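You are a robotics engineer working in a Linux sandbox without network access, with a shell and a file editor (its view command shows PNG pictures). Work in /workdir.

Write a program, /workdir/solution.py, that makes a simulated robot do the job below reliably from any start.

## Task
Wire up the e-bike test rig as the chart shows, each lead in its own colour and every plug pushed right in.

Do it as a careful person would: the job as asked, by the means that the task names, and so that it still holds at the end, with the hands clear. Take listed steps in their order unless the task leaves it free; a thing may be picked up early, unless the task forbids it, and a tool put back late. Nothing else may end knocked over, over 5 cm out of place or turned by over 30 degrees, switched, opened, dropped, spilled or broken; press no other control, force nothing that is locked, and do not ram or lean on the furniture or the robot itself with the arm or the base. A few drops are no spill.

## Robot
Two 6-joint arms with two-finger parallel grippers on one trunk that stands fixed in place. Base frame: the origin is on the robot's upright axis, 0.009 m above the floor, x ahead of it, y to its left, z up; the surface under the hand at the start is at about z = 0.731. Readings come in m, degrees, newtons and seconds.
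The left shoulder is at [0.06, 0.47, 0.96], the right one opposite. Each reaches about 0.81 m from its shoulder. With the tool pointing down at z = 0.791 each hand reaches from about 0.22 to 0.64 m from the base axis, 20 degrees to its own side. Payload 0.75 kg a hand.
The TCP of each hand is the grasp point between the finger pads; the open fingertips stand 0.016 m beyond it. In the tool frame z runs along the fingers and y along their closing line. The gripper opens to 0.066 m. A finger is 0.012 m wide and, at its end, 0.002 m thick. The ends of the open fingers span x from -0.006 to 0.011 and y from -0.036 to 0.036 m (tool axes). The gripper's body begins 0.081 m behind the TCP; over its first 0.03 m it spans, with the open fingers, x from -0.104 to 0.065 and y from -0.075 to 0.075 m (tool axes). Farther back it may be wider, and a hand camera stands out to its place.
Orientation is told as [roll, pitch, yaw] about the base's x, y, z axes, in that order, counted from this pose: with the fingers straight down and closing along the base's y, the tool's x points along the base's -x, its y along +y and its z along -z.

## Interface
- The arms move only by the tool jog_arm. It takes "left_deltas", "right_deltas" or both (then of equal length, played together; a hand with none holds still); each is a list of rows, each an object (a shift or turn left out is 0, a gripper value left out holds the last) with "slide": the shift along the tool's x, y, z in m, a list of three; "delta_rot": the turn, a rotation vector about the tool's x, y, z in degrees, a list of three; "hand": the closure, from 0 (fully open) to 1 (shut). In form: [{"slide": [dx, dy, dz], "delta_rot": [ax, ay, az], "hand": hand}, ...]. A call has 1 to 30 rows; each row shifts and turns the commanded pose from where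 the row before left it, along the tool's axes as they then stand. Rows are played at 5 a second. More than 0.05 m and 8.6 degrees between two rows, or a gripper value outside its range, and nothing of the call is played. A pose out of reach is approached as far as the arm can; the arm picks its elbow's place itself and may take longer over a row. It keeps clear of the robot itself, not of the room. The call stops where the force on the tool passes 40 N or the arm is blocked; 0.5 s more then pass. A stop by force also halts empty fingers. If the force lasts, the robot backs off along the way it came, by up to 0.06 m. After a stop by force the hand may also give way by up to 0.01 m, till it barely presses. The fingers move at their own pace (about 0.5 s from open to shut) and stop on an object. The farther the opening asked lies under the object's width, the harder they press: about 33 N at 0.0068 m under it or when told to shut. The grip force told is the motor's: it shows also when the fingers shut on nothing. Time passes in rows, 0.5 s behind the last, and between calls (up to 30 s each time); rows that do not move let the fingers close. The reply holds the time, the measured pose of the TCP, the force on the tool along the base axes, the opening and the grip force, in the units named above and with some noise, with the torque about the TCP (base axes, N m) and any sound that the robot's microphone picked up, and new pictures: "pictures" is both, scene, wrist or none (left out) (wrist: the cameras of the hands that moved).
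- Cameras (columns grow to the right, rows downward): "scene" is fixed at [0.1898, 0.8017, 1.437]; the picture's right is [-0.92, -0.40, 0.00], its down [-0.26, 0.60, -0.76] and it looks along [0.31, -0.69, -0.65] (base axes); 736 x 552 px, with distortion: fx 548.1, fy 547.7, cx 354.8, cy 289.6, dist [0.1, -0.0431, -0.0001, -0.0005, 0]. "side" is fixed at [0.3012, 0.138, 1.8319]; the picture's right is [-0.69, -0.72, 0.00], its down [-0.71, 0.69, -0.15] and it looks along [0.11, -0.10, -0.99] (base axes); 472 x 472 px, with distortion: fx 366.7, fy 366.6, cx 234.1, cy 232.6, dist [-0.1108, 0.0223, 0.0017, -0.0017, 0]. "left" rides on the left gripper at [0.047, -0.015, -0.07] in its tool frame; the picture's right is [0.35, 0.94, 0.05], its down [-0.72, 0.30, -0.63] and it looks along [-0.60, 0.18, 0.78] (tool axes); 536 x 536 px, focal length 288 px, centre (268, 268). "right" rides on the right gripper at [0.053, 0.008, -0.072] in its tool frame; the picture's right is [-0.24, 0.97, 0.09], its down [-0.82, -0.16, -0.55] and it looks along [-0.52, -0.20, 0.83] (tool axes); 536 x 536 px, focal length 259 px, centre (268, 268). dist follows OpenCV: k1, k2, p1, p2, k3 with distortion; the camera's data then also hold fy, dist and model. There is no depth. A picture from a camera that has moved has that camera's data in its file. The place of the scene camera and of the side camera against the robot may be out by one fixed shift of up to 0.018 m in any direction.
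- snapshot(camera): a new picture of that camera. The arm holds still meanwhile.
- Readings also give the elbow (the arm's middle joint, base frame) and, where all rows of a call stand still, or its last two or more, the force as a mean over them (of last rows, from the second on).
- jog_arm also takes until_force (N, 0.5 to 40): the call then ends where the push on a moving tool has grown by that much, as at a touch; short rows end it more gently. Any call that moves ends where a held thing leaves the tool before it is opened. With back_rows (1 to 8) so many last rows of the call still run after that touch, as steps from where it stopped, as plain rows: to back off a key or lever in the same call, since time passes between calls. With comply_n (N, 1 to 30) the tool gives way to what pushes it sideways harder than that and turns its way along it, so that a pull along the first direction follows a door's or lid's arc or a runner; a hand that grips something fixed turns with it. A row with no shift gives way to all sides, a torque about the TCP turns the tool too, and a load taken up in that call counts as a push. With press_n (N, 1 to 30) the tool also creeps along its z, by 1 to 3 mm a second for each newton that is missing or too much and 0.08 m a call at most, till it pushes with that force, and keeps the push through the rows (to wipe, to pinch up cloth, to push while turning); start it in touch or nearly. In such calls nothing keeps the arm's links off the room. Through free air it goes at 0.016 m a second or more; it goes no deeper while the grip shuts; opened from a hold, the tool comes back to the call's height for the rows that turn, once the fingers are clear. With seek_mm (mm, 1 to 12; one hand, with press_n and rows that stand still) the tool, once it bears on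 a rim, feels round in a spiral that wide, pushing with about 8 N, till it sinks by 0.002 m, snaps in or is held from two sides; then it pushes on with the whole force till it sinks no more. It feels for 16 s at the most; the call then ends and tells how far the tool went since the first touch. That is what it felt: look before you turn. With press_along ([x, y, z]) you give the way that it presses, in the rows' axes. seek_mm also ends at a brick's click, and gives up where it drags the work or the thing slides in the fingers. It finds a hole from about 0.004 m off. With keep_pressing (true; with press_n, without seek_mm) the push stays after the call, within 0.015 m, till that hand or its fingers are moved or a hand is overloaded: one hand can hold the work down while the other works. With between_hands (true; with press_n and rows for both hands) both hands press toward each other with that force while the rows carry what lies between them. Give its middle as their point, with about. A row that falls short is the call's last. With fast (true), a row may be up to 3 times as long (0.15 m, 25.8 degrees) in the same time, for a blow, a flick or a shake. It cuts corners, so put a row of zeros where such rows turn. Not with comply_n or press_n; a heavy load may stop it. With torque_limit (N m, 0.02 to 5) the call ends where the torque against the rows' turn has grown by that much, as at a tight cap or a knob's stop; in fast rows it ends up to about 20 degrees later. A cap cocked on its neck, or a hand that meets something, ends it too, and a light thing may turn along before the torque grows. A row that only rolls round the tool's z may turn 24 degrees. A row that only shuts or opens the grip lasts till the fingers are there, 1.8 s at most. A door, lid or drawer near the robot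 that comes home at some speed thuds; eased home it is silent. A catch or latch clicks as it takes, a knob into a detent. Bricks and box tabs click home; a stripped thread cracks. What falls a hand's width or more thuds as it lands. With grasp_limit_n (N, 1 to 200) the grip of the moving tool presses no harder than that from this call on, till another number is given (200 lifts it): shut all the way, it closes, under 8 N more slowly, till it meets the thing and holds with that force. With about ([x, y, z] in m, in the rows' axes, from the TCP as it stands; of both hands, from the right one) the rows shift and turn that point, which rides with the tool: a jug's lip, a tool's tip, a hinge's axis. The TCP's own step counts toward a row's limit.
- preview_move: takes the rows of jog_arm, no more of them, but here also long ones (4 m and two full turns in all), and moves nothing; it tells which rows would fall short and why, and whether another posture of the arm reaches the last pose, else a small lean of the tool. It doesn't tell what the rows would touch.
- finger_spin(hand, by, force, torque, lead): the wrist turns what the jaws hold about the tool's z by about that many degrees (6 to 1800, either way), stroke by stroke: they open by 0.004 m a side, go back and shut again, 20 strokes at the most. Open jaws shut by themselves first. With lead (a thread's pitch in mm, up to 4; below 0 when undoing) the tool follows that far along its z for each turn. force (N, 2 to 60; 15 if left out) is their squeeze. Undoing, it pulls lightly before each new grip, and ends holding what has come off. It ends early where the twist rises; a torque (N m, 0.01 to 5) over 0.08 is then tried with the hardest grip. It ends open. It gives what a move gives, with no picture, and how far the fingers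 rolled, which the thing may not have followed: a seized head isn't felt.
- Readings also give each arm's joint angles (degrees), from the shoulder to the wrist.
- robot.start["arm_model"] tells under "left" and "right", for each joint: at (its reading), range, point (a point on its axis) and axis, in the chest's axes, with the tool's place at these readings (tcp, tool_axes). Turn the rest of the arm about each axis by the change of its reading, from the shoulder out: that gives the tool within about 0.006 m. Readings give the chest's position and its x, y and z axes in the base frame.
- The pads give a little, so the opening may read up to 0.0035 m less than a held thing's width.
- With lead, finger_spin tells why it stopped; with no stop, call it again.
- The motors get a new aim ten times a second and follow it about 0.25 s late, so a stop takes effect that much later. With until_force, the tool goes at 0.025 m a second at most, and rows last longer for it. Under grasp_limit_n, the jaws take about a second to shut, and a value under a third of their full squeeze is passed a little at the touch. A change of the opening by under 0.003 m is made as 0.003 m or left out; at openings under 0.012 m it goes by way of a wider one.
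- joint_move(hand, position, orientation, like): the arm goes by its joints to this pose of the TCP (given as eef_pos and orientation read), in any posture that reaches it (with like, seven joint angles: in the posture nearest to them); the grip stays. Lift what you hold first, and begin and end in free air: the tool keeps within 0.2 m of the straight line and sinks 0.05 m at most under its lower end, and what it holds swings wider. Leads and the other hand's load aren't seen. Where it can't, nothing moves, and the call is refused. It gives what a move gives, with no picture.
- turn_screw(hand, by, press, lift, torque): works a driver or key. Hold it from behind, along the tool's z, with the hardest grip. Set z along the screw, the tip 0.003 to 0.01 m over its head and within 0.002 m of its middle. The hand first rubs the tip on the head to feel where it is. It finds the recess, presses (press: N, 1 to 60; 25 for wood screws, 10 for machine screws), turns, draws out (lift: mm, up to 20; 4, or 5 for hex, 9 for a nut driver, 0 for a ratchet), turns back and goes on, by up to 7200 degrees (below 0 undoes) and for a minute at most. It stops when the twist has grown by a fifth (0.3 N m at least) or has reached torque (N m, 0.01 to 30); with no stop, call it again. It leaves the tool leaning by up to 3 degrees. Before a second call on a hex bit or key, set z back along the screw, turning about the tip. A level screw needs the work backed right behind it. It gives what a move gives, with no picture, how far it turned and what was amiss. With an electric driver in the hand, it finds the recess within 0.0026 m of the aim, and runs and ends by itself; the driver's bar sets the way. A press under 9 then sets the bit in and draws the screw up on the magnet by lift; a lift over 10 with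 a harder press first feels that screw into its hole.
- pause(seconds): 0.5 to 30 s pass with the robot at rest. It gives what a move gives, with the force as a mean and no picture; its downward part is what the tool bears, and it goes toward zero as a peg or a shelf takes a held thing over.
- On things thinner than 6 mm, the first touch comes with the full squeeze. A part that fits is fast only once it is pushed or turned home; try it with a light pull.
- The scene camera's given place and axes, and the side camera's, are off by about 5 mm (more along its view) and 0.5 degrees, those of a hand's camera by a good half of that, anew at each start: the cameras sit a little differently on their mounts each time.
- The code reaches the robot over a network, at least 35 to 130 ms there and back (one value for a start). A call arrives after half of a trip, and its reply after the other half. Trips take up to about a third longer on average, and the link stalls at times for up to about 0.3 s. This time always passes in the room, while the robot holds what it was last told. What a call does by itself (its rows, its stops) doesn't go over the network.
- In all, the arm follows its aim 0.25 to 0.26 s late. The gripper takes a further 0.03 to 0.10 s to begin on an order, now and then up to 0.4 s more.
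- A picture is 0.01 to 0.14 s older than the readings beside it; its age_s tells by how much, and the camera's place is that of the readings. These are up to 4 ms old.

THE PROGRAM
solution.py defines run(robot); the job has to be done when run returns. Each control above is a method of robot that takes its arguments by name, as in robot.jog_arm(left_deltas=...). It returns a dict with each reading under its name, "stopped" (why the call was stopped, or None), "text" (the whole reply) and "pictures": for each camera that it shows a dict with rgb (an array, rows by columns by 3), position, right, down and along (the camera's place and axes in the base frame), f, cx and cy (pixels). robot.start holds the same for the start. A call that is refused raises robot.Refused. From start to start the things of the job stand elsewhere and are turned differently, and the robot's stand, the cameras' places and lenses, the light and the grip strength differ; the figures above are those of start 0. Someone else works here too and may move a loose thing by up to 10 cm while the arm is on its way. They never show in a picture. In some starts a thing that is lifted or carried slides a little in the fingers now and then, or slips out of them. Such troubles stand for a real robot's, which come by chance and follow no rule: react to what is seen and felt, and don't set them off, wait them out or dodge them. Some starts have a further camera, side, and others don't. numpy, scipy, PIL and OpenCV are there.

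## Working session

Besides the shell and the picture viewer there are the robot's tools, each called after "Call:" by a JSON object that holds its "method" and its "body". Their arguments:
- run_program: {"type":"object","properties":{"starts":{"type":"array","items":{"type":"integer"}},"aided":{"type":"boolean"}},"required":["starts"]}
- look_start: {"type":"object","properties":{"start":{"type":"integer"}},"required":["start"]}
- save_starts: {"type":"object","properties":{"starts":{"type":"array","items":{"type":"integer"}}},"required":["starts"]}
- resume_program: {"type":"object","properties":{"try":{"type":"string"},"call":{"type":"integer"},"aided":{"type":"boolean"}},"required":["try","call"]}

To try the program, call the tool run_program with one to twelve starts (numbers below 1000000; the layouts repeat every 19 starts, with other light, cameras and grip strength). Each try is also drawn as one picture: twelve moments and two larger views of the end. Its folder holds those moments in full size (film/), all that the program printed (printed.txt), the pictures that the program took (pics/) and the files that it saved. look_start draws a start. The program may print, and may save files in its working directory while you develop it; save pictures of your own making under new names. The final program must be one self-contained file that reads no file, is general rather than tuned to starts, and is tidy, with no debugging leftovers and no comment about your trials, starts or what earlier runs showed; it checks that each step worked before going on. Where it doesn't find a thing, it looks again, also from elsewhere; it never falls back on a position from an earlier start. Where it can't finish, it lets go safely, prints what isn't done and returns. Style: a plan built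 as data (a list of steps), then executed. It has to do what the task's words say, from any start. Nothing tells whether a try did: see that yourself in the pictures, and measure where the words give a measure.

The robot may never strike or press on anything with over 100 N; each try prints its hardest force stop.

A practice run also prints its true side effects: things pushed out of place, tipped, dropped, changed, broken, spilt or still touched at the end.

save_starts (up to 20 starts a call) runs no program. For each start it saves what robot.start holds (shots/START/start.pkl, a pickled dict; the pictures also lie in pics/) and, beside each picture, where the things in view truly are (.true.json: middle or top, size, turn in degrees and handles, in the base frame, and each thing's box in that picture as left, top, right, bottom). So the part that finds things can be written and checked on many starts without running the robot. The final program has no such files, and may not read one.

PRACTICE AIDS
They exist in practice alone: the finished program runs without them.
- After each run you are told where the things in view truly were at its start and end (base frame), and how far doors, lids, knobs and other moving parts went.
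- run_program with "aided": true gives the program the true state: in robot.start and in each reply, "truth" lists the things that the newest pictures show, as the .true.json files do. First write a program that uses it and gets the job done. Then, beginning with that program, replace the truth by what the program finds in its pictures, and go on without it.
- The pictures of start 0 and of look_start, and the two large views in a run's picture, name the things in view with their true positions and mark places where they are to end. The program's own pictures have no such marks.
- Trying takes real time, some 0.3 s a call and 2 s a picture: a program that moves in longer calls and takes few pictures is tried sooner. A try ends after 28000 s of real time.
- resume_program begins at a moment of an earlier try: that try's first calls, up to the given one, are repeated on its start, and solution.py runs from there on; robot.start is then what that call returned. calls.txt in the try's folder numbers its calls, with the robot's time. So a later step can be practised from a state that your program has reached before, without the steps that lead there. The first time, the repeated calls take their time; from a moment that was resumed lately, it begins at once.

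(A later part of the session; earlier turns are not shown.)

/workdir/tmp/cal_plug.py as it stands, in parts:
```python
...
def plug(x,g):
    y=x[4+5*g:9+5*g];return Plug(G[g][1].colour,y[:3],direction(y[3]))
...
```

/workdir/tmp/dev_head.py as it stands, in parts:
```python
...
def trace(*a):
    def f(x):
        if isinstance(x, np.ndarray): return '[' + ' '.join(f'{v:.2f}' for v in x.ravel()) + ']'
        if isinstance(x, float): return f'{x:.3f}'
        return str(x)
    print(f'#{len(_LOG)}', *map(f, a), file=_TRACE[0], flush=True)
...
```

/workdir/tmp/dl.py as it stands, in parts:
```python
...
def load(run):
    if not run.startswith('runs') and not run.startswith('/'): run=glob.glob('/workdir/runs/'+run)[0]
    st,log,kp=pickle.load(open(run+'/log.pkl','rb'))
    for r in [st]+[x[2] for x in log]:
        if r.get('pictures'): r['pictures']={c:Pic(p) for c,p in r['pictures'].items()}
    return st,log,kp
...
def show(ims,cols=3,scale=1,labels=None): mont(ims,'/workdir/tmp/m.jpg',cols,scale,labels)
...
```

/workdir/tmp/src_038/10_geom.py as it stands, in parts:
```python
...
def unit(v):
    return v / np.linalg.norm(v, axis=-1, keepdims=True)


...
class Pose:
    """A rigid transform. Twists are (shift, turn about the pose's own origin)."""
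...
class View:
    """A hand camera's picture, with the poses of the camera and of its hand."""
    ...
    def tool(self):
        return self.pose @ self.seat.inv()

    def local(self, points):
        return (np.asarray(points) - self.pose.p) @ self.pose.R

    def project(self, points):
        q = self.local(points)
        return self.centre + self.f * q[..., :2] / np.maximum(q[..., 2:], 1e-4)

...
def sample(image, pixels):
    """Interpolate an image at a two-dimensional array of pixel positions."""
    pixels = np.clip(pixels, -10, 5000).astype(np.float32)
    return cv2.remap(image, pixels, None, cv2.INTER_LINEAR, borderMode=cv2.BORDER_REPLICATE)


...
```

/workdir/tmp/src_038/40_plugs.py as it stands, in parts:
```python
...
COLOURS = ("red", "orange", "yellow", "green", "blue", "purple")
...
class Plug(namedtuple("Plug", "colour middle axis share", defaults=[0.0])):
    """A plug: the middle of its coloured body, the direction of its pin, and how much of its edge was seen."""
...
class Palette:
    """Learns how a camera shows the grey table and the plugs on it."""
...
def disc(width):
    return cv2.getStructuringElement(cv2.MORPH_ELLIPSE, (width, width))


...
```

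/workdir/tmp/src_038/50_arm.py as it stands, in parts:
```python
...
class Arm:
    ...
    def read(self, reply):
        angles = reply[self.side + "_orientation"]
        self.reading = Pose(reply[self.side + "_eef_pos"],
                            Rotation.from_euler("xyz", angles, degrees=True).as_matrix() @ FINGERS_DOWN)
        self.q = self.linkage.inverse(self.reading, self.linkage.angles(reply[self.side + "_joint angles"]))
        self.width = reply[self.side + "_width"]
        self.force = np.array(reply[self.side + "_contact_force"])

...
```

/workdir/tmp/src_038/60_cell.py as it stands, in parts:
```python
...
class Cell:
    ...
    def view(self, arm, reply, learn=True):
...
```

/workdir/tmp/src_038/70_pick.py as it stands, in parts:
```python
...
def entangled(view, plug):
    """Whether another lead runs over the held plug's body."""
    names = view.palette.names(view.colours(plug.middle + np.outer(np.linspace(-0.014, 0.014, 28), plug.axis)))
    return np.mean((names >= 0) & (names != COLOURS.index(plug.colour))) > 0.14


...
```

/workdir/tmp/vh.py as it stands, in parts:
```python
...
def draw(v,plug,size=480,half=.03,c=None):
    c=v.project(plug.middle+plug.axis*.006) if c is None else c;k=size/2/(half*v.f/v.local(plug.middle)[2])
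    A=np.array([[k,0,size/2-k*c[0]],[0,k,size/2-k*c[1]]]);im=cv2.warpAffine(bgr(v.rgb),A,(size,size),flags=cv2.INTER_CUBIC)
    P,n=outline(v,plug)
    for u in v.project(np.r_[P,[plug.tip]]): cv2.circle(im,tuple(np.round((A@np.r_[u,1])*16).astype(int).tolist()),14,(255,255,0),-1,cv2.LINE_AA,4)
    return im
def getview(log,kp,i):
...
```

View /workdir/tmp/m.jpg

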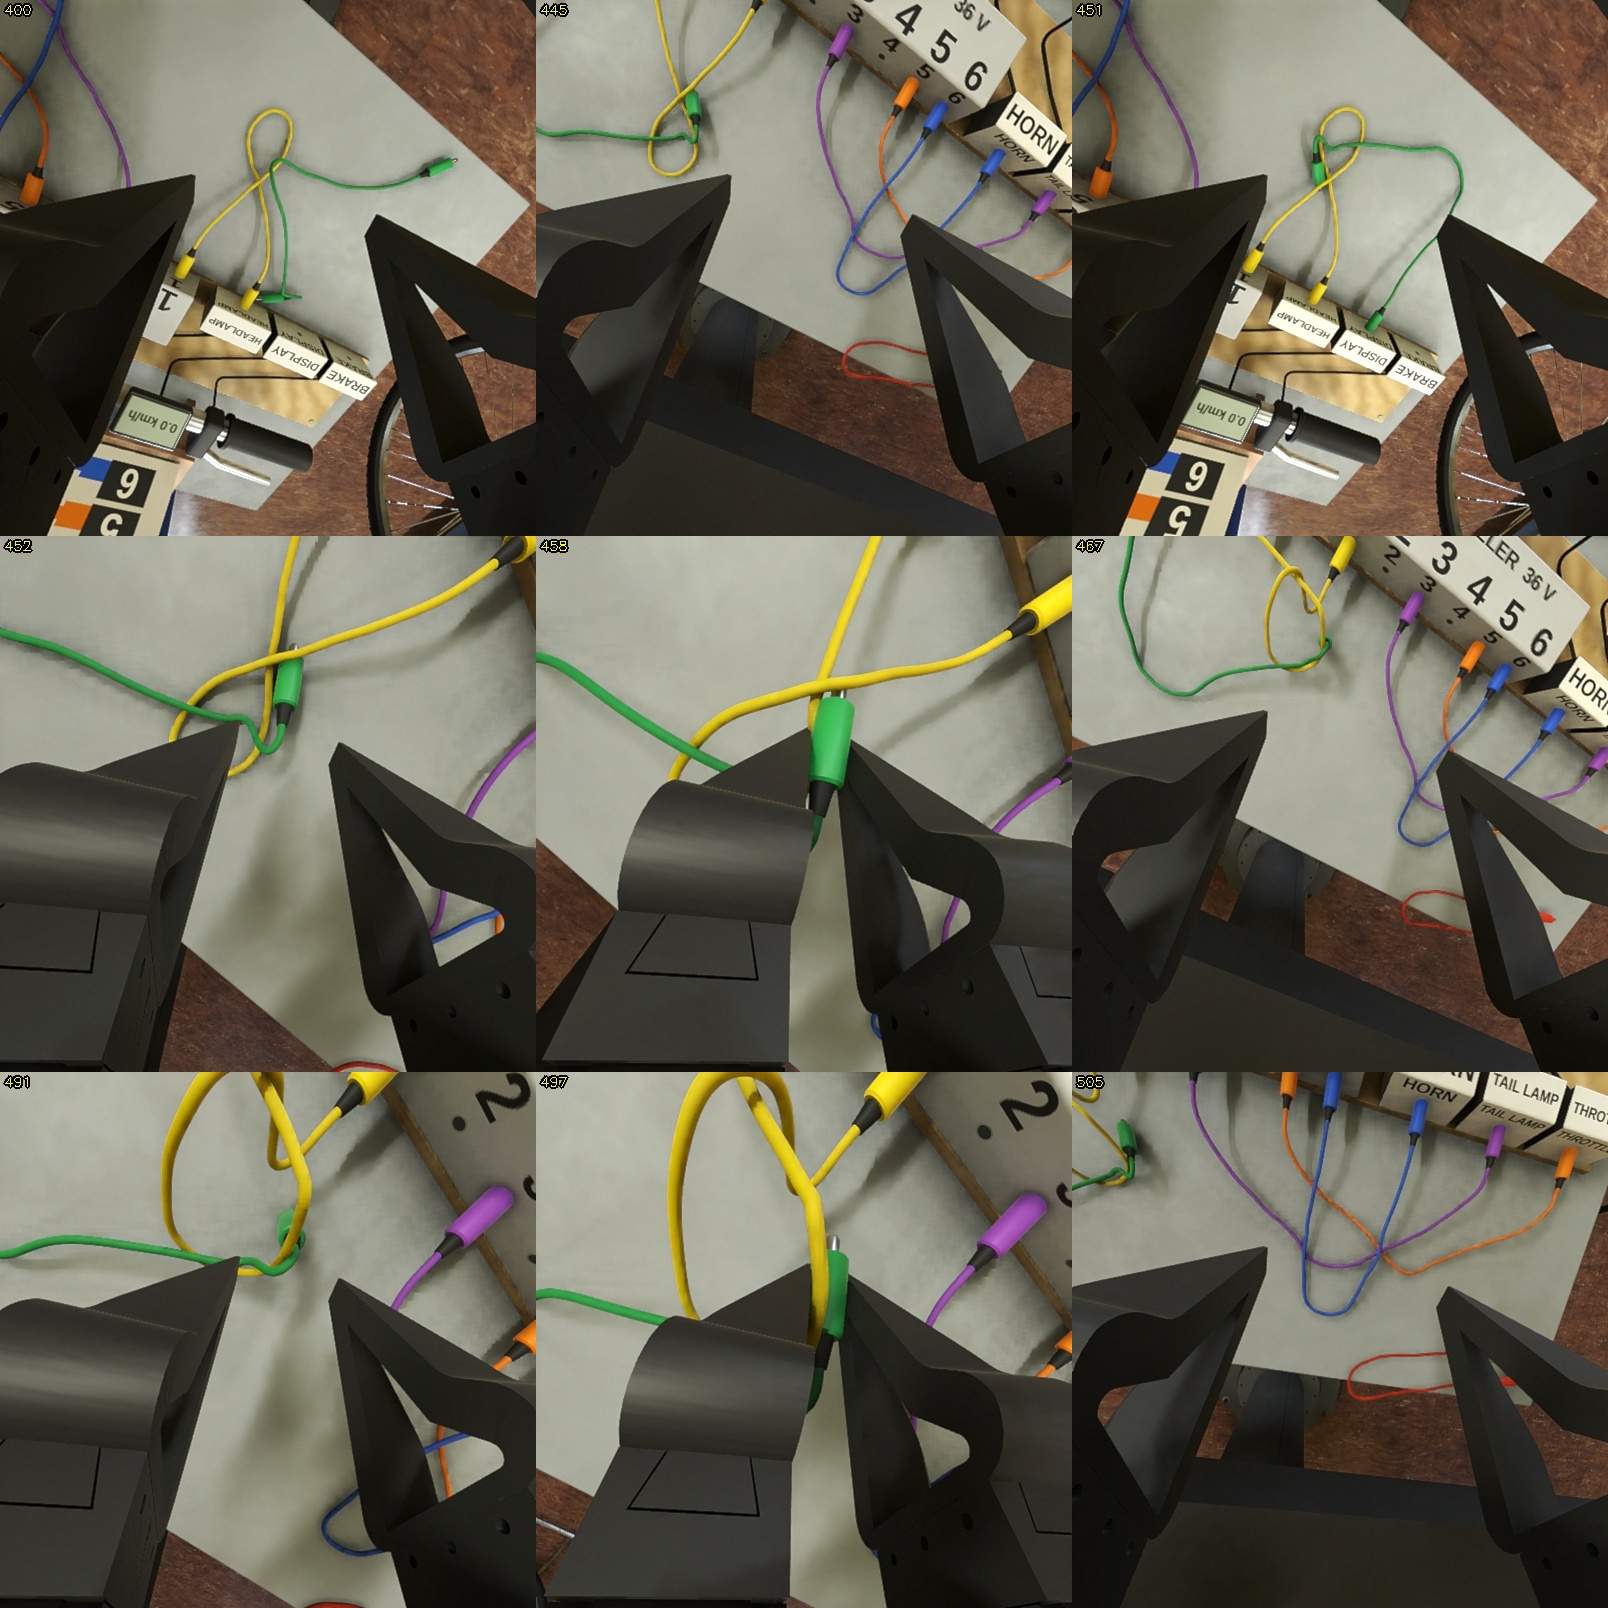

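```bash
cd /workdir/tmp && cat > t54.py <<'E'
import glob,re,sys,numpy as np
rows=[]
for d in sorted(glob.glob('/workdir/runs/0*')):
    n=int(d.split('/')[-1][:3])
    if not int(sys.argv[1])<=n<=int(sys.argv[2]): continue
    try: L=open(d+'/trace.txt').read().split('\n')
    except: continue
    col=None;sp=None
    for l in L:
        m=re.search(r"STEP Step\(colour='(\w+)'.* y=(?:np.float64\()?([-\d.]+)\)?, other_y=(?:np.float64\()?([-\d.]+)",l)
        if m: col,y,oy=m[1],float(m[2])*1e3,float(m[3])*1e3
        m=re.match(r"#(\d+) hoist \[(.*?)\] \[(.*?)\]",l)
        if m:
            p=np.array(m[2].split(),float)
            if abs(p[2]-380)<1 or 300<p[2]<450: sp=(col,y,oy,p,np.array(m[3].split(),float),m[1])
        if ' park ' in l or 'SETBACK' in l and 'not right in' not in l: sp=None
        if sp and ' loose ' in l:
            m=re.search(sp[0]+r"\(([-\d]+),([-\d]+),[-\d.]+,([-\d]+),[-\d]+,(\d+)",l)
            if m:
                a=np.array([-45,sp[1]]);u=sp[4][:2]-a;r=np.linalg.norm(u);u/=r;v=np.array([float(m[1]),float(m[2])]);e=v-sp[4][:2]
                w=np.array([-u[1],u[0]]);w*=-np.sign(w[0])
                hd=(float(m[3])-np.degrees(np.arctan2(u[1],u[0]))+180)%360-180
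                rows.append((d.split('/')[-1],sp[5],sp[0],sp[1],sp[4][:2],v,r,e@u,e@w,hd,int(m[4])));sp=None
A=np.array([r[6:] for r in rows]);print(len(A));np.set_printoptions(precision=0,suppress=True)
print('r along aside(-x) heading share');print(np.percentile(A,(2,10,25,50,75,90,98),axis=0))
for r in rows:
    if abs(r[7])>60 or r[10]<75: print(r[0],r[1],r[2],int(r[3]),r[4],r[5],np.array(r[6:]))
E
python3 t54.py 31 39 | head -60; cat ../runs/03[1289]*/trace.txt | grep SETBACK | cut -d' ' -f3- | sort | uniq -c | sort -rn
```

```text
168
r along aside(-x) heading share
[[207. -77.   0. -53.  86.]
 [224. -59.  24. -43.  92.]
 [237. -40.  35. -35.  97.]
 [256. -16.  49. -10.  99.]
 [272.   7.  70.  28. 100.]
 [286.  27.  83.  43. 100.]
 [307.  48. 122. 103. 100.]]
031_start31 38 yellow 99 [-163.  252.] [-260.  253.] [192.  60.  76. -23. 100.]
031_start31 434 orange -59 [-166. -290.] [-198. -194.] [260. -70.  73.  19.  97.]
031_start33 36 yellow 99 [-179.  257.] [-248.  278.] [206.  61.  39. -16.  97.]
032_start146 107 yellow 99 [-146. -124.] [-156.  -37.] [246. -75.  45.  59.  96.]
032_start146 548 purple -269 [-143.  -25.] [-190. -118.] [264. -69.  78. -20.  90.]
032_start49 30 blue -99 [-131.  180.] [-175.   97.] [292. -66.  66. -19.  99.]
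038_start1002 410 orange -59 [-168. -303.] [-110. -225.] [273. -96. -16. 148.  85.]
038_start1037 308 green 269 [-136.    3.] [-200.   98.] [281. -69.  91.   8.  89.]
038_start1037 390 red 59 [-153.  282.] [-194.  183.] [247. -71.  80. -43.  92.]
038_start114 327 purple -269 [-147.  -12.] [-187. -111.] [277. -77.  74. -11. 100.]
038_start114 513 green 269 [-147.   27.] [-232.  134.] [264. -66. 120.  -1.  81.]
038_start13 122 yellow 99 [-147. -125.] [-164.  -35.] [246. -75.  53.  56.  97.]
038_start16 529 purple -269 [-149.   -3.] [-207. -104.] [287. -73.  91.  -6.  92.]
039_start1009 316 blue -99 [-169. -279.] [-161. -194.] [218. -74.  42. -10. 100.]
039_start1010 432 orange -59 [-141. -276.] [-234. -157.] [236. -71. 134. -11. 100.]
039_start1013 412 green 269 [-143.   29.] [-126.  123.] [260. -93.  20. 149.  53.]
039_start1019 153 blue -99 [-148. -311.] [-157. -215.] [235. -82.  51.  30.  90.]
039_start1021 143 blue -99 [-148. -316.] [-234. -194.] [239. -73. 130.   9.  92.]
     41 the plug is not right in
      9 the right arm cannot reach there
      9 the fingers did not get the lead
      9 another lead is caught in the fingers
      6 the plug does not lie right in the fingers
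      4 the left arm cannot reach there
      2 the left arm did not follow
      1 the plug has come out of the socket
      1 a move was cut short (stopped in row 1 (left hand): the force on the tool passed its limit at 40 N (the readings are from after the stop); the commanded pose is now the measured one)
```

```bash
cd /workdir/tmp && ./tr.sh ../runs/038_start16 290 470 'pick|grasp|SETBACK|park' 150 40; python3 v.py 038_start16 4 0.8 360 366 393 399 426 432 2>&1 | tail -1; cat dl.py | head -40; sed -n 1,60p ../src/40_plugs.py
```

```text
#324 pick 21.2 right [-227.1 241.4 -30.7] 107.8 [25.0 0.0 -3.0] False [39.6 39.1 77.9 28.3 56.5 98.6]
#331 grasp -3.0 20.0 11.2
#333 park 14.2 [-185.0 315.0 -28.5] 87.6 [45.0 48.4 59.8 20.6 54.7 129.2]
#342 pick 20.1 right [-176.7 295.3 -30.8] 102.5 [25.0 0.0 -3.0] False [40.9 52.9 51.5 24.4 65.2 111.3]
#349 grasp -3.0 30.0 11.2
#351 park 11.6 [-185.0 315.0 -28.5] 87.6 [45.0 48.4 59.8 20.5 54.8 129.2]
#360 pick 16.4 left [-181.8 301.7 -29.3] 102.4 [0.0 -18.0 2.0] True [-53.5 59.3 36.9 13.8 77.4 24.7]
#365 grasp 2.0 24.0 11.4
#366 SETBACK another lead is caught in the fingers
#373 pick 20.1 right [-171.6 278.9 -29.5] 99.8 [35.0 0.0 -3.0] False [36.7 47.6 65.5 38.3 55.8 99.2]
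#381 grasp -3.0 30.0 11.2
#383 park 13.3 [-185.0 300.0 -28.5] 85.9 [41.9 42.1 75.4 36.5 41.8 114.0]
#392 pick 20.2 left [-181.8 288.3 -29.0] 97.3 [0.0 -18.0 2.0] True [-54.4 61.9 31.8 -166.8 -77.9 -150.3]
#398 grasp 2.0 24.0 11.4
#399 SETBACK another lead is caught in the fingers
#408 pick 25.8 right [-179.7 267.7 -30.2] 98.4 [35.0 0.0 -40.0] False [32.7 41.1 78.0 41.3 52.5 92.3]
#414 grasp -40.0 40.0 2.4
#416 park 13.3 [-185.0 300.0 -28.5] 85.9 [38.9 37.8 84.3 40.7 39.8 106.5]
#425 pick 18.8 left [-183.4 291.3 -29.1] 96.8 [0.0 -18.0 2.0] True [-54.3 59.9 35.8 13.1 76.4 29.6]
#431 grasp 2.0 24.0 11.4
#432 SETBACK another lead is caught in the fingers
#440 pick 20.9 right [-179.8 275.9 -29.6] 97.9 [25.0 0.0 -3.0] False [40.2 47.0 62.9 24.9 58.6 112.5]
#447 grasp -3.0 30.0 11.2
#449 park 13.3 [-185.0 300.0 -28.5] 85.9 [44.2 45.4 65.5 21.0 51.9 129.0]
#458 pick 21.3 left [-181.0 292.4 -29.2] 97.8 [0.0 -18.0 2.0] True [-54.1 61.0 33.7 -166.8 -77.1 -150.8]
#463 grasp 2.0 24.0 11.4
IndexError: list index out of range
import sys;sys.path.insert(0,'/workdir/tmp');sys.path.insert(0,'/workdir')
from lib import mont,start,truth,pickle,json
import glob,time
from solution import *
import solution as S_
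np.set_printoptions(precision=3,suppress=True,linewidth=200)
class Pic(dict):
    def __missing__(s,k):
        if k=='rgb': return cv2.imdecode(s['png'],1)
        raise KeyError(k)
def load(run):
    if not run.startswith('runs') and not run.startswith('/'): run=glob.glob('/workdir/runs/'+run)[0]
    st,log,kp=pickle.load(open(run+'/log.pkl','rb'))
    for r in [st]+[x[2] for x in log]:
        if r.get('pictures'): r['pictures']={c:Pic(p) for c,p in r['pictures'].items()}
    return st,log,kp
def bgr(p): return np.ascontiguousarray(np.clip(np.asarray(p['rgb'] if isinstance(p,dict) else p),0,255)[...,::-1].astype(np.uint8))
def show(ims,cols=3,scale=1,labels=None): mont(ims,'/workdir/tmp/m.jpg',cols,scale,labels)
import os
if os.path.exists('/workdir/tmp/m.jpg') and os.path.basename(sys.argv[0]).startswith('v'): os.remove('/workdir/tmp/m.jpg')


# --------------------------------------------------------------------- plugs

COLOURS = ("red", "orange", "yellow", "green", "blue", "purple")
HUES = np.array([2, 25, 49, 126, 223, 284])  # degrees
HUE_DRIFT = np.array([1, 0.6, 0.35, 0, 0, 0])  # cameras differ most in their reds
BODY_LENGTH, BODY_RADIUS, BODY_CHAMFER = 0.0281, 0.0065, 0.001
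PIN_LENGTH, BOOT_LENGTH, CORD_RADIUS = 0.010, 0.010, 0.0017
LYING_Z = TABLE_Z + BODY_RADIUS
GRID_STEP = 0.001
GRID = (-0.34, -0.5, LYING_Z) + GRID_STEP * np.dstack([*np.mgrid[:340, :1000], np.zeros((340, 1000))])


def from_edge(points):
    """How far inside the table's near and side edges the points surely are."""
    return np.minimum(points[..., 0] + 0.29, 0.41 - np.abs(points[..., 1]))


OPEN_TABLE = (from_edge(GRID) > 0) & (GRID[..., 0] < -0.02)


class Plug(namedtuple("Plug", "colour middle axis share", defaults=[0.0])):
    """A plug: the middle of its coloured body, the direction of its pin, and how much of its edge was seen."""

    @property
    def heading(self):
        return np.arctan2(self.axis[1], self.axis[0])

    @property
    def shoulder(self):
        return self.middle + self.axis * BODY_LENGTH / 2

    @property
    def tip(self):
        return self.shoulder + self.axis * PIN_LENGTH

    def moved(self, pose):
        return self._replace(middle=pose(self.middle), axis=pose.R @ self.axis)

    def shifted(self, shift):
        return self._replace(middle=self.middle + shift)


def direction(heading):
    return np.stack([np.cos(heading), np.sin(heading), 0 * heading], axis=-1)


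def apart(a, b):
    """The distance between points as seen from above."""
    return np.linalg.norm((a - b)[..., :2], axis=-1)


def clearest(plugs):
    return max(plugs, key=lambda plug: plug.share)


def distinct(plugs):
    """The clearest sighting of each plug, the best first."""
    kept = []
```

View /workdir/tmp/m.jpg

```text
The path /workdir/tmp/m.jpg does not exist. Please provide a valid path.
```

```bash
cd /workdir/tmp && sed -n 60,150p ../src/40_plugs.py; cat vh.py | head -30
```

```text
    kept = []
    for plug in sorted(plugs, key=lambda plug: -plug.share):
        if all(apart(plug.middle, other.middle) > 0.011 for other in kept):
            kept.append(plug)
    return kept


def on_grid(image, points):
    """The values of a top view at a two-dimensional array of points."""
    return sample(np.float32(image), (points - GRID[0, 0])[..., 1::-1] / GRID_STEP)


def plugged(colour, y, depth=PIN_LENGTH):
    """A plug whose pin is this deep in the socket at y."""
    return Plug(colour, np.array([depth - PIN_LENGTH - BODY_LENGTH / 2, y, 0]), X)


def hues_of(rgb, least_saturation=0.42):
    """The pixels' hues; not a number where they are too dull for a lead."""
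    hue, saturation, value = cv2.split(cv2.cvtColor(np.float32(rgb), cv2.COLOR_RGB2HSV))
    return np.where((saturation > least_saturation) & (saturation * value > 24), hue, np.nan)


def hue_gaps(hues, others):
    return np.abs((np.subtract.outer(hues, others) + 180) % 360 - 180)


class Palette:
    """Learns how a camera shows the grey table and the plugs on it."""

    def __init__(self):
        self.greys, self.counts = [], np.full(360, 0.01)
        self.white, self.hues = np.ones(3, np.float32), HUES

    def learn(self, view):
        pixels = view.project(GRID)
        top, shown = sample(view.rgb, pixels) + 1, OPEN_TABLE & view.inside(pixels) & past_fingers(view, GRID)
        if shown.mean() < 0.02:
            return
        self.greys.append(np.median(top[shown] / top[shown].mean(axis=1, keepdims=True), axis=0))
        self.white = np.median(self.greys, axis=0)
        hues = hues_of(top / self.white, 0.55)
        bodies = cv2.erode(np.uint8(shown & np.isfinite(hues)), disc(9)) > 0
        self.counts += np.histogram(hues[bodies], 360, (0, 360))[0] / max(bodies.sum() / 300, 1)
        drifts = np.arange(-13, 14)
        options = HUES + np.outer(drifts, HUE_DRIFT)
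        support = np.exp(-(hue_gaps(options, np.arange(360) + 0.5) / 7) ** 2) @ self.counts
        self.hues = options[np.argmax(np.sqrt(support[:, HUE_DRIFT > 0]).sum(axis=1) * (1 - (drifts / 30) ** 2))]

    def names(self, rgb):
        """For each pixel the index of the lead colour that it has, or -1."""
        gaps = hue_gaps(hues_of(rgb), self.hues)
        return np.where(gaps.min(-1) < 36, gaps.argmin(-1), -1)


def chroma_of(view, plug):
    """How strongly each pixel has the plug's own colour, and not that of another lead."""
    index = COLOURS.index(plug.colour)
    body = view.colours(plug.middle + np.outer(np.linspace(-0.012, 0.012, 15), plug.axis))
    body = body[view.palette.names(body) == index]
    if not len(body):
        return np.zeros_like(view.grey)
    own = unit(np.median(body - body.mean(axis=1, keepdims=True), axis=0))
    leeway = np.tan(np.sort(hue_gaps(HUES[index], HUES))[1] * DEG / 2)
    strength, stray = view.rgb @ own, np.abs(view.rgb @ np.cross(own, unit(np.ones(3))))
    return np.float32(strength - np.clip(4 * (stray - leeway * strength - 3), 0, np.maximum(strength, 0)))


def outline(view, plug):
    """Points round the body's outline in this view, and the outline's normals in the picture."""
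    side = unit(np.cross(plug.axis, plug.middle - view.pose.p))
    angles = np.linspace(0, 2 * np.pi, 40, endpoint=False)[:, None]
    ring = np.cos(angles) * side + np.sin(angles) * np.cross(plug.axis, side)
    points = np.vstack([plug.middle + plug.axis * end * (BODY_LENGTH / 2 - cut)
                        + ring * (BODY_RADIUS - BODY_CHAMFER + cut)
                        for end in (-1, 1) for cut in (0, BODY_CHAMFER)])
    hull = cv2.convexHull(np.float32(view.project(points)), returnPoints=False).ravel()
    points = points[np.r_[hull, hull[0]]]
    edges = np.diff(view.project(points), axis=0)
    along = np.r_[0, np.cumsum(np.linalg.norm(edges, axis=1))]
    places = np.interp((np.arange(72) + 0.5) / 72 * along[-1], along, np.arange(len(along)))
    i, part = places.astype(int), places[:, None] % 1
    return points[i] * (1 - part) + points[i + 1] * part, unit(edges[i, ::-1] * (1, -1))


def upper_edges(view, plug):
    """Like outline, but along the near rims of the body's ends, whose curves tell its pitch."""
    side = unit(np.cross(plug.axis, plug.middle - view.pose.p))
    angles = np.linspace(-1.05, 1.05, 20)[:, None]
    rim = (np.sin(angles) * side + np.cos(angles) * np.cross(plug.axis, side)) * (BODY_RADIUS - 0.0004)
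    flank = np.linspace(1, -1, 20)[:, None] * plug.axis * (BODY_LENGTH / 2 - BODY_CHAMFER)
from dl import *
def draw(v,plug,size=480,half=.03,c=None):
    c=v.project(plug.middle+plug.axis*.006) if c is None else c;k=size/2/(half*v.f/v.local(plug.middle)[2])
    A=np.array([[k,0,size/2-k*c[0]],[0,k,size/2-k*c[1]]]);im=cv2.warpAffine(bgr(v.rgb),A,(size,size),flags=cv2.INTER_CUBIC)
    P,n=outline(v,plug)
    for u in v.project(np.r_[P,[plug.tip]]): cv2.circle(im,tuple(np.round((A@np.r_[u,1])*16).astype(int).tolist()),14,(255,255,0),-1,cv2.LINE_AA,4)
    return im
def getview(log,kp,i):
    h=[h for h in('left','right') if (h,i) in kp][0]
    if ('looks',i) in kp:
        p,R,w,hu=kp['looks',i];seat=Pose(p,R);pal=Palette();pal.white,pal.hues=w,hu
    else:
        ks=[k[1] for k in kp if k[0]=='state']
        if ks: seat=Pose(*pickle.loads(kp['state',max([k for k in ks if k<=i] or [min(ks)])])[0][h]['seat'])
        else:
            r=log[i-1][2];seat=Pose(r[h+'_eef_pos'],Rotation.from_euler('xyz',r[h+'_orientation'],degrees=True).as_matrix()@FINGERS_DOWN).inv()@camera_pose(r['pictures'][h])
        if ('pal'+h,0) not in kp:
            pal=Palette()
            for j in [k[1] for k in kp if k[0]==h and k[1]>2][:25]: pal.learn(View(log[j-1][2]['pictures'][h],Pose(*kp[h,j]),seat,pal))
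            kp['pal'+h,0]=pal
        pal=kp['pal'+h,0]
    v=View(log[i-1][2]['pictures'][h],Pose(*kp[h,i]),seat,pal);v.rgb/=pal.white;return v
if __name__=='__main__':
    st,log,kp=load(sys.argv[1]);ids=[int(a) for a in sys.argv[4:]]
    show([draw(getview(log,kp,i),Plug(*kp['plug',i]),int(sys.argv[3])) for i in ids],int(sys.argv[2]),1,ids)
```

```bash
cd /workdir/tmp && cat > t55.py <<'E'
from vh import *
import re
from multiprocessing import Pool
def one(d):
    st,log,kp=load(d);L=open(d+'/trace.txt').read().split('\n');out=[]
    for k,l in enumerate(L):
        if ' grasp ' in l:
            i=int(l.split()[0][1:])+1
            if ('plug',i) not in kp: continue
            nxt=next((x for x in L[k+1:] if 'SETBACK' in x or 'STEP' in x),'')
            later=[j for (n,j) in kp if n=='plug' and j>i]
            def pack(j):
                v=getview(log,kp,j);return (np.uint8(np.clip(v.rgb,0,255)),v.pose.p,v.pose.R,v.seat.p,v.seat.R,v.f,v.centre,v.palette.hues,kp['plug',j])
            out.append((d.split('/')[-1].replace('_start','/'),i,nxt[:60] if 'SETBACK' in nxt else '',pack(i),pack(min(later)) if later else None))
    return out
if __name__=='__main__':
    ds=[d for d in sorted(glob.glob('/workdir/runs/0*')) if int(d.split('/')[-1][:3]) in (31,32,38,39)]
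    with Pool(4) as p: R=sum(p.map(one,ds),[])
    pickle.dump(R,open('lift.pkl','wb'));print(len(R))
E
python3 t55.py
cat > v56.py <<'E'
from vh import *
R=pickle.load(open('lift.pkl','rb'))
def mk(t):
    pal=Palette();pal.hues=t[7];v=View(dict(rgb=t[0],f=t[5],cx=t[6][0]+.5,cy=t[6][1]+.5),Pose(t[1],t[2]),Pose(t[3],t[4]),pal);return v,Plug(*t[8])
def near(view,plug):
    side=unit(np.cross(plug.axis,plug.middle-view.pose.p))
    a,s=np.mgrid[-0.02:0.05:0.00025,-0.025:0.025:0.00025]
    names=view.palette.names(sample(view.rgb,view.project(plug.middle+a[...,None]*plug.axis+s[...,None]*side)))
    other=np.uint8((names>=0)&(names!=COLOURS.index(plug.colour)))
    dt=cv2.distanceTransform(other,cv2.DIST_L2,5)*.25
    fat=cv2.dilate(np.uint8(dt>2.6),disc(41))>0
    zone=(np.abs(s)<0.011)&(a<0.02)&~fat
    return (dt*zone).max()
if __name__=='__main__':
    sc=[(near(*mk(r[3])),entangled(*mk(r[3])),r) for r in R];sc.sort(key=lambda x:-x[0]-x[1])
    print(np.histogram([s[0] for s in sc],np.arange(0,2.8,.2))[0])
    ims=[];lab=[]
    for s,e,r in sc[int(sys.argv[1]):int(sys.argv[2])]:
        print(round(s,2),e,*r[:3]);ims+=[draw(*mk(r[3]),220,.04),draw(*mk(r[4] or r[3]),220,.04)];lab+=[f'{r[0]}#{r[1]} {s:.1f}','next']
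    show(ims,8,1,lab)
E
python3 v56.py 0 24
```

```text
405
[109 102  49  33   2  22  32  25  10   4   7   5   5]
2.45 True 038/1002 392 #392 SETBACK another lead is caught in the fingers
2.45 True 039/1013 831 #831 SETBACK another lead is caught in the fingers
2.4 True 039/1013 668 #668 SETBACK another lead is caught in the fingers
2.35 True 039/1013 497 #497 SETBACK another lead is caught in the fingers
2.3 True 039/1013 628 #628 SETBACK another lead is caught in the fingers
2.25 True 039/1013 593 #593 SETBACK another lead is caught in the fingers
2.0 True 039/1013 848 #848 SETBACK the plug does not lie right in the fingers
2.6 False 032/114 74 
2.5 False 032/146 28 
2.5 False 039/1009 98 #163 SETBACK the plug does not lie right in the fingers
2.25 False 038/1002 37 
2.15 False 031/36 381 #404 SETBACK the right arm cannot reach there
2.15 False 038/1030 340 #363 SETBACK the left arm cannot reach there
2.1 False 038/28 226 
2.05 False 038/13 30 
2.0 False 031/31 151 
2.0 False 039/1021 346 
2.0 False 032/20 719 
0.9 True 038/16 399 #399 SETBACK another lead is caught in the fingers
1.9 False 032/50 79 
1.9 False 038/28 270 
1.85 False 038/28 76 
1.75 False 032/146 833 
1.75 False 032/32 385 
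```

View /workdir/tmp/m.jpg

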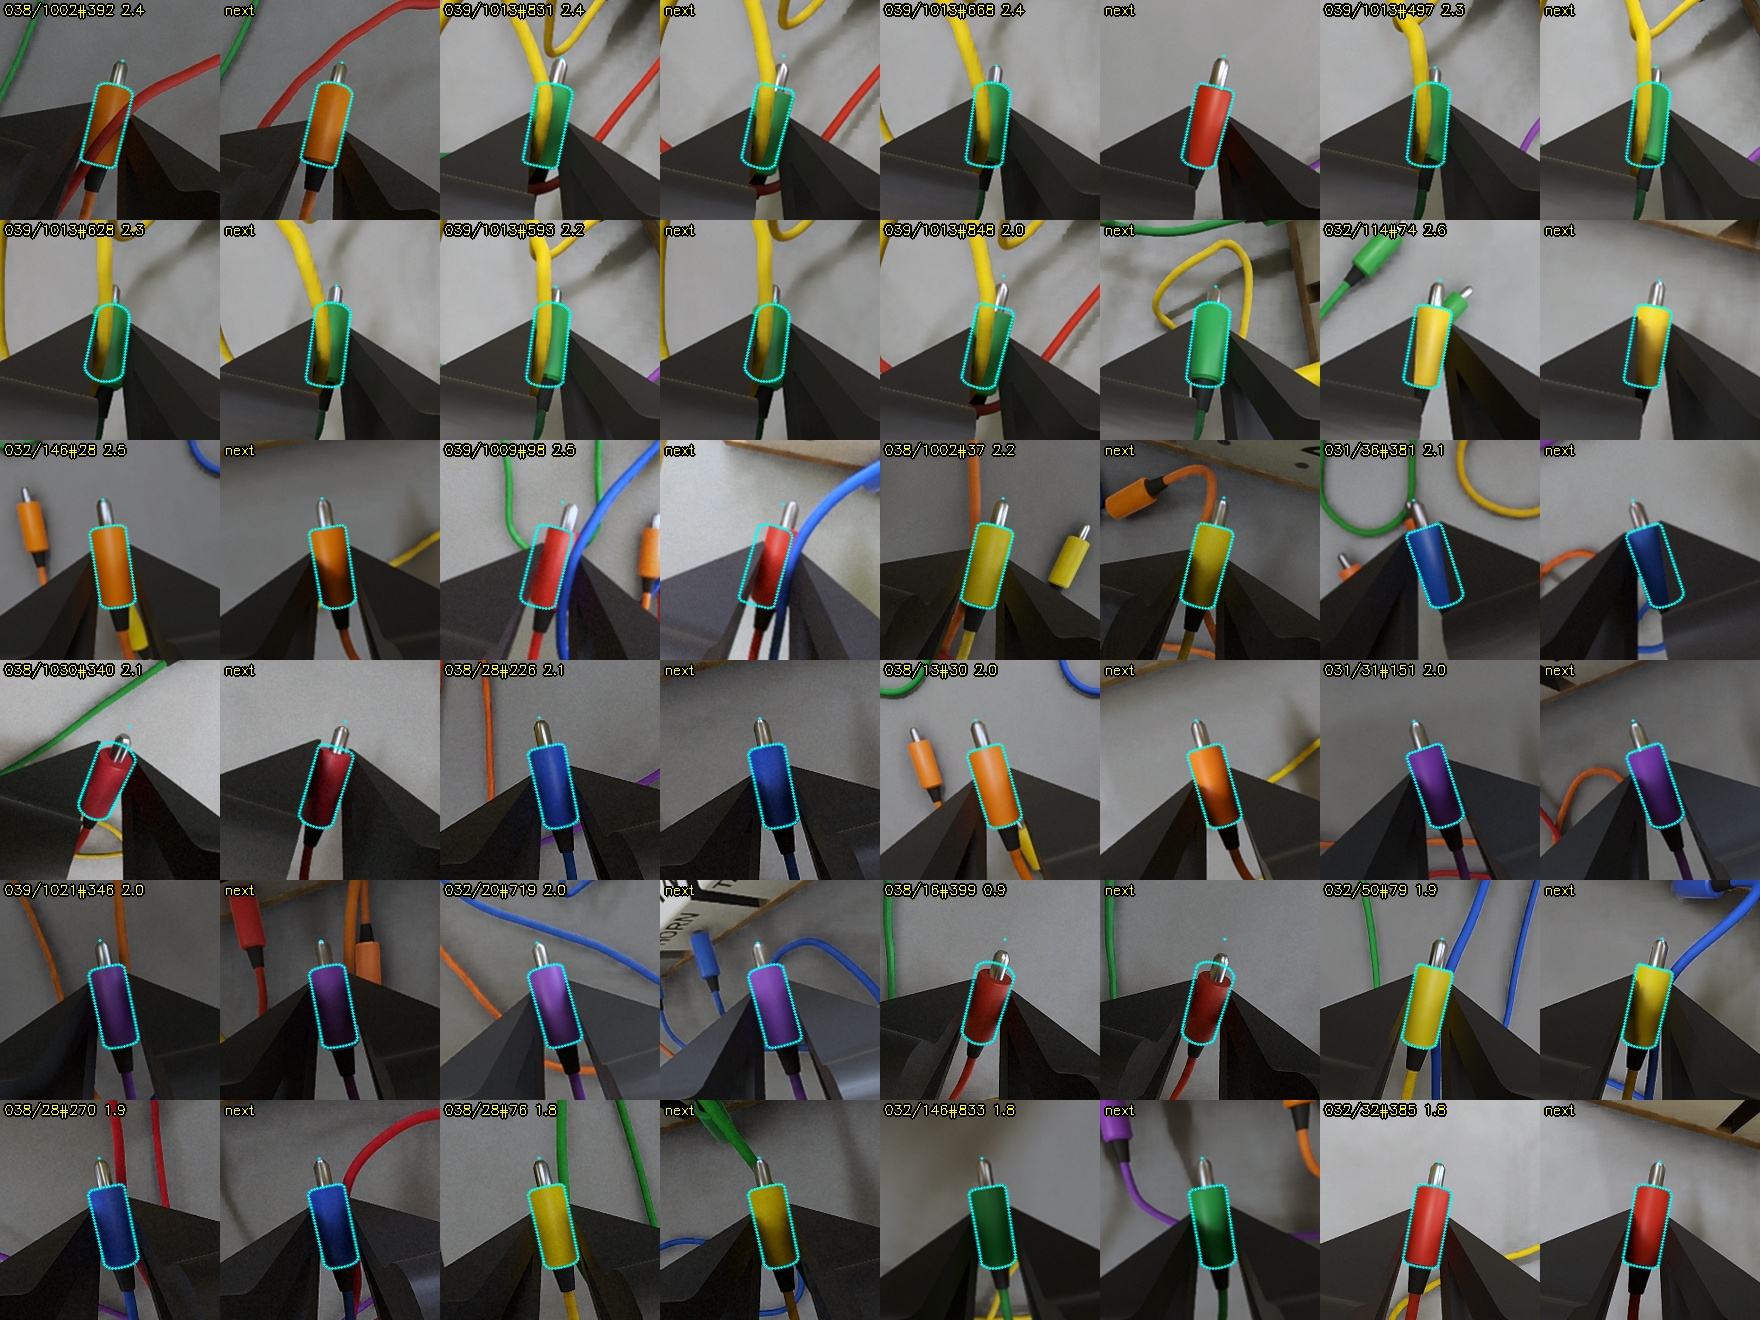

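```bash
cd /workdir/tmp && grep -n -A9 "^def past_fingers\|^def disc" ../src/40_plugs.py | head -30; cat > v57.py <<'E'
from v56 import *
def near(view,plug):
    """median width (mm at the plug's distance) of other cords on half rings ahead of the shoulder"""
    ray=unit(plug.shoulder-view.pose.p)
    side=unit(np.cross(plug.axis,ray));ahead=np.cross(ray,side)
    a,s=np.mgrid[-0.004:0.024:0.0002,-0.024:0.024:0.0002]
    names=view.palette.names(sample(view.rgb,view.project(plug.shoulder+a[...,None]*ahead+s[...,None]*side)))
    ring=np.round(np.hypot(a,s)/0.001);best=0
    for k in set(range(6))-{COLOURS.index(plug.colour)}:
        dt=cv2.distanceTransform(np.uint8(names==k),cv2.DIST_L2,0)*.2
        w=np.array([dt[(ring==r)&(a>0)].max() for r in range(10,21)])
        v=np.sort(np.where(w<2.9,w,0))[3]
        best=max(best,v)
    return best
if __name__=='__main__':
    sc=[(near(*mk(r[3])),entangled(*mk(r[3])),r) for r in R];sc.sort(key=lambda x:-x[0])
    print(np.histogram([s[0] for s in sc],np.arange(0,2.8,.1))[0]); print([(round(float(s[0]),2),*s[2][:2]) for s in sc if s[1]])
    sc=[s for s in sc if not s[1]]
    ims=[];lab=[]
    for s,e,r in sc[int(sys.argv[1]):int(sys.argv[2])]:
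        ims+=[draw(*mk(r[3]),200,.04),draw(*mk(r[4] or r[3]),200,.04)];lab+=[f'{r[0]}#{r[1]} {s:.2f}','next']
    show(ims,8,1,lab)
E
python3 v57.py 0 16
```

```text
207:def disc(width):
208-    return cv2.getStructuringElement(cv2.MORPH_ELLIPSE, (width, width))
209-
210-
211-def lying_plugs(view, names, light):
212-    """The plugs that lie on the table, given the lead colours and the brightness of its top view."""
213-    found = []
214-    for index, colour in enumerate(COLOURS):
215-        own = cv2.morphologyEx(np.uint8(names == index), cv2.MORPH_CLOSE, disc(3))
216-        covered = cv2.morphologyEx(own, cv2.MORPH_CLOSE, disc(11)) & cv2.dilate((names >= 0) & ~own, disc(3))
--
228:def past_fingers(view, points):
229-    """Which points the view shows beyond the fingertips, where the fingers cannot hide them."""
230-    edge = view.tool((0.0105, 0, FINGERTIP)) - view.pose.p
231-    return (points - view.pose.p) @ np.cross(view.tool.R[:, 1], edge) > 0
232-
233-
234-def plausible(view, plug):
235-    """Whether the fitted plug has a solid body and a boot, and is not cut off by a finger or the picture's edge."""
236-    def colours(points):
237-        rgb = view.colours(plug.middle + points)
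[320   0   4   0   0   1   0   1   3   0  21   9  17   5   3   3   5   1   3   0   2   2   0   1   0   0   2]
[(2.86, '039/1013', 668), (2.78, '039/1013', 628), (2.6, '039/1013', 593), (2.6, '039/1013', 848), (2.33, '039/1013', 831), (2.06, '038/1002', 392), (0.0, '038/16', 366), (0.0, '038/16', 399), (0.0, '038/16', 432), (0.0, '039/1013', 497)]
```

View /workdir/tmp/m.jpg

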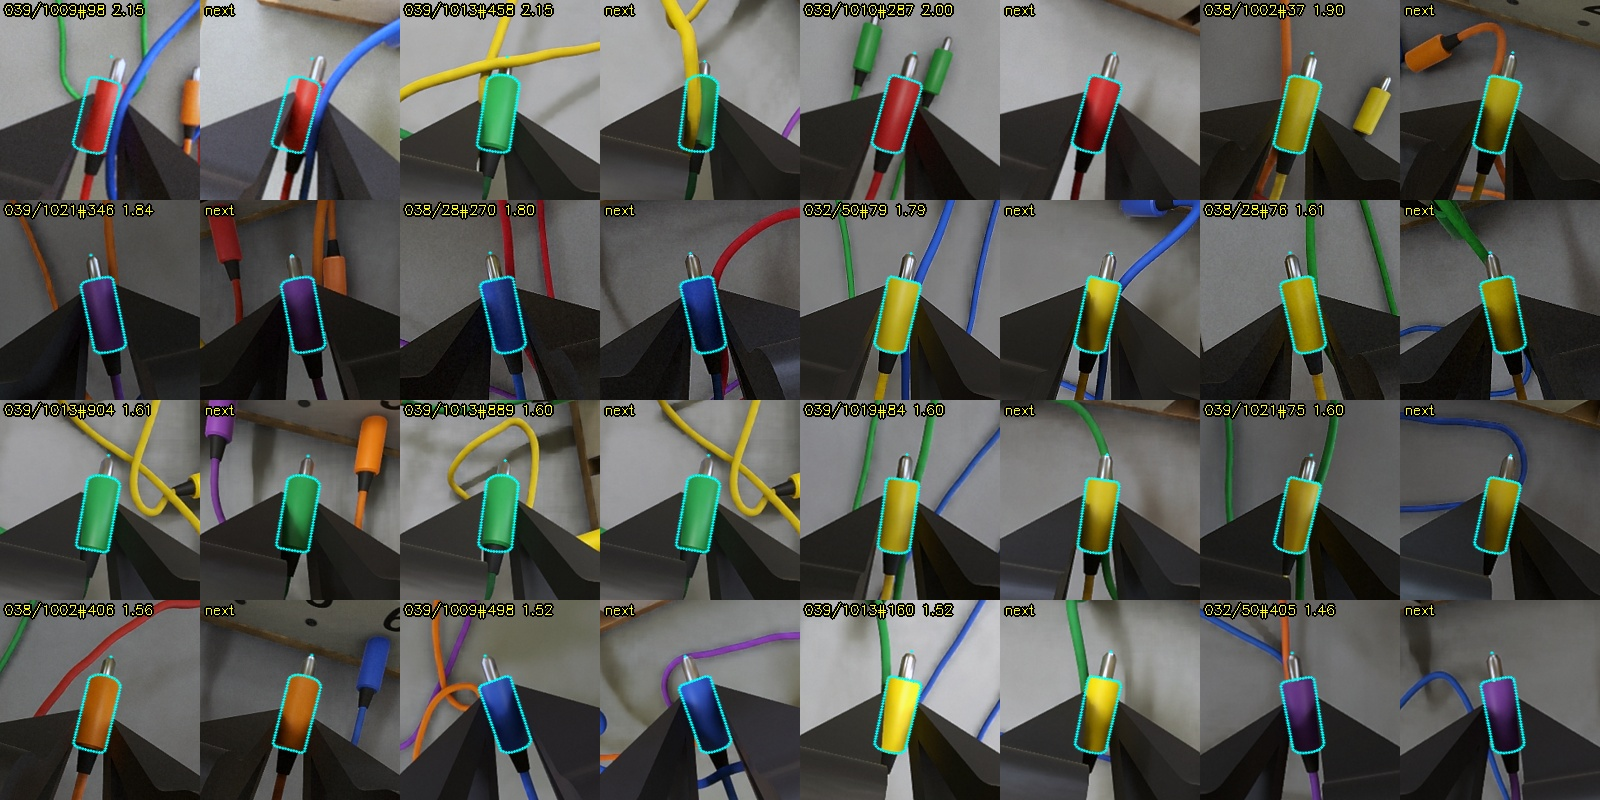

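```bash
cd /workdir/tmp && cat > v58.py <<'E'
from v56 import *
def near(view,plug):
    names=view.palette.names(view.rgb)
    others=np.uint8((names>=0)&(names!=COLOURS.index(plug.colour)))
    radii=cv2.distanceTransform(others,cv2.DIST_L2,0)*view.local(plug.shoulder)[2]/view.f
    side=view.tool.R[:,1];ahead=np.linspace(0.018,0.04,16)[:,None]
    lines=[plug.middle+ahead*plug.axis+(off+sl*ahead)*side for off,sl in product(np.linspace(-.007,.007,15),np.linspace(-.3,.3,13))]
    r=sample(radii,view.project(np.array(lines)))
    return np.percentile(r,30,axis=1).max()*1e3
if __name__=='__main__':
    T={('039/1009',98),('039/1013',458),('038/1002',37),('039/1021',346),('038/28',270),('032/50',79),('038/28',76),('039/1019',84),('039/1021',75),('039/1013',160)}
    sc=[(near(*mk(r[3])),entangled(*mk(r[3])),r) for r in R];sc.sort(key=lambda x:-x[0])
    print(np.histogram([s[0] for s in sc],np.arange(0,2.8,.1))[0])
    print(' '.join(f"{s:.2f}{'E' if e else 'T' if r[:2] in T else '-'}" for s,e,r in sc[:45]));print([(round(float(s),2),*r[:2]) for s,e,r in sc[45:] if e or r[:2] in T])
    sc=[s for s in sc if not s[1] and s[2][:2] not in T]
    ims=[];lab=[]
    for s,e,r in sc[int(sys.argv[1]):int(sys.argv[2])]:
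        ims+=[draw(*mk(r[3]),200,.04),draw(*mk(r[4] or r[3]),200,.04)];lab+=[f'{r[0]}#{r[1]} {s:.2f}','next']
    show(ims,8,1,lab)
E
python3 v58.py 0 8
```

```text
[360   5   1   1   1   3   3   4   3   2   2   2   3   3   1   1   3   3   0   0   0   0   0   0   0   0   0]
5.26- 3.02E 2.75E 2.71E 1.78T 1.75E 1.71T 1.68T 1.66T 1.65T 1.57T 1.46T 1.36T 1.34T 1.32- 1.28- 1.26E 1.26- 1.18- 1.18- 1.05- 1.01E 0.99- 0.94- 0.81- 0.80- 0.80- 0.78- 0.77- 0.76T 0.74- 0.65- 0.64- 0.62- 0.59- 0.58- 0.50- 0.50- 0.36- 0.28- 0.20- 0.18- 0.16- 0.14- 0.14-
[(0.0, '038/1002', 392), (0.0, '038/16', 366), (0.0, '038/16', 399), (0.0, '038/16', 432)]
```

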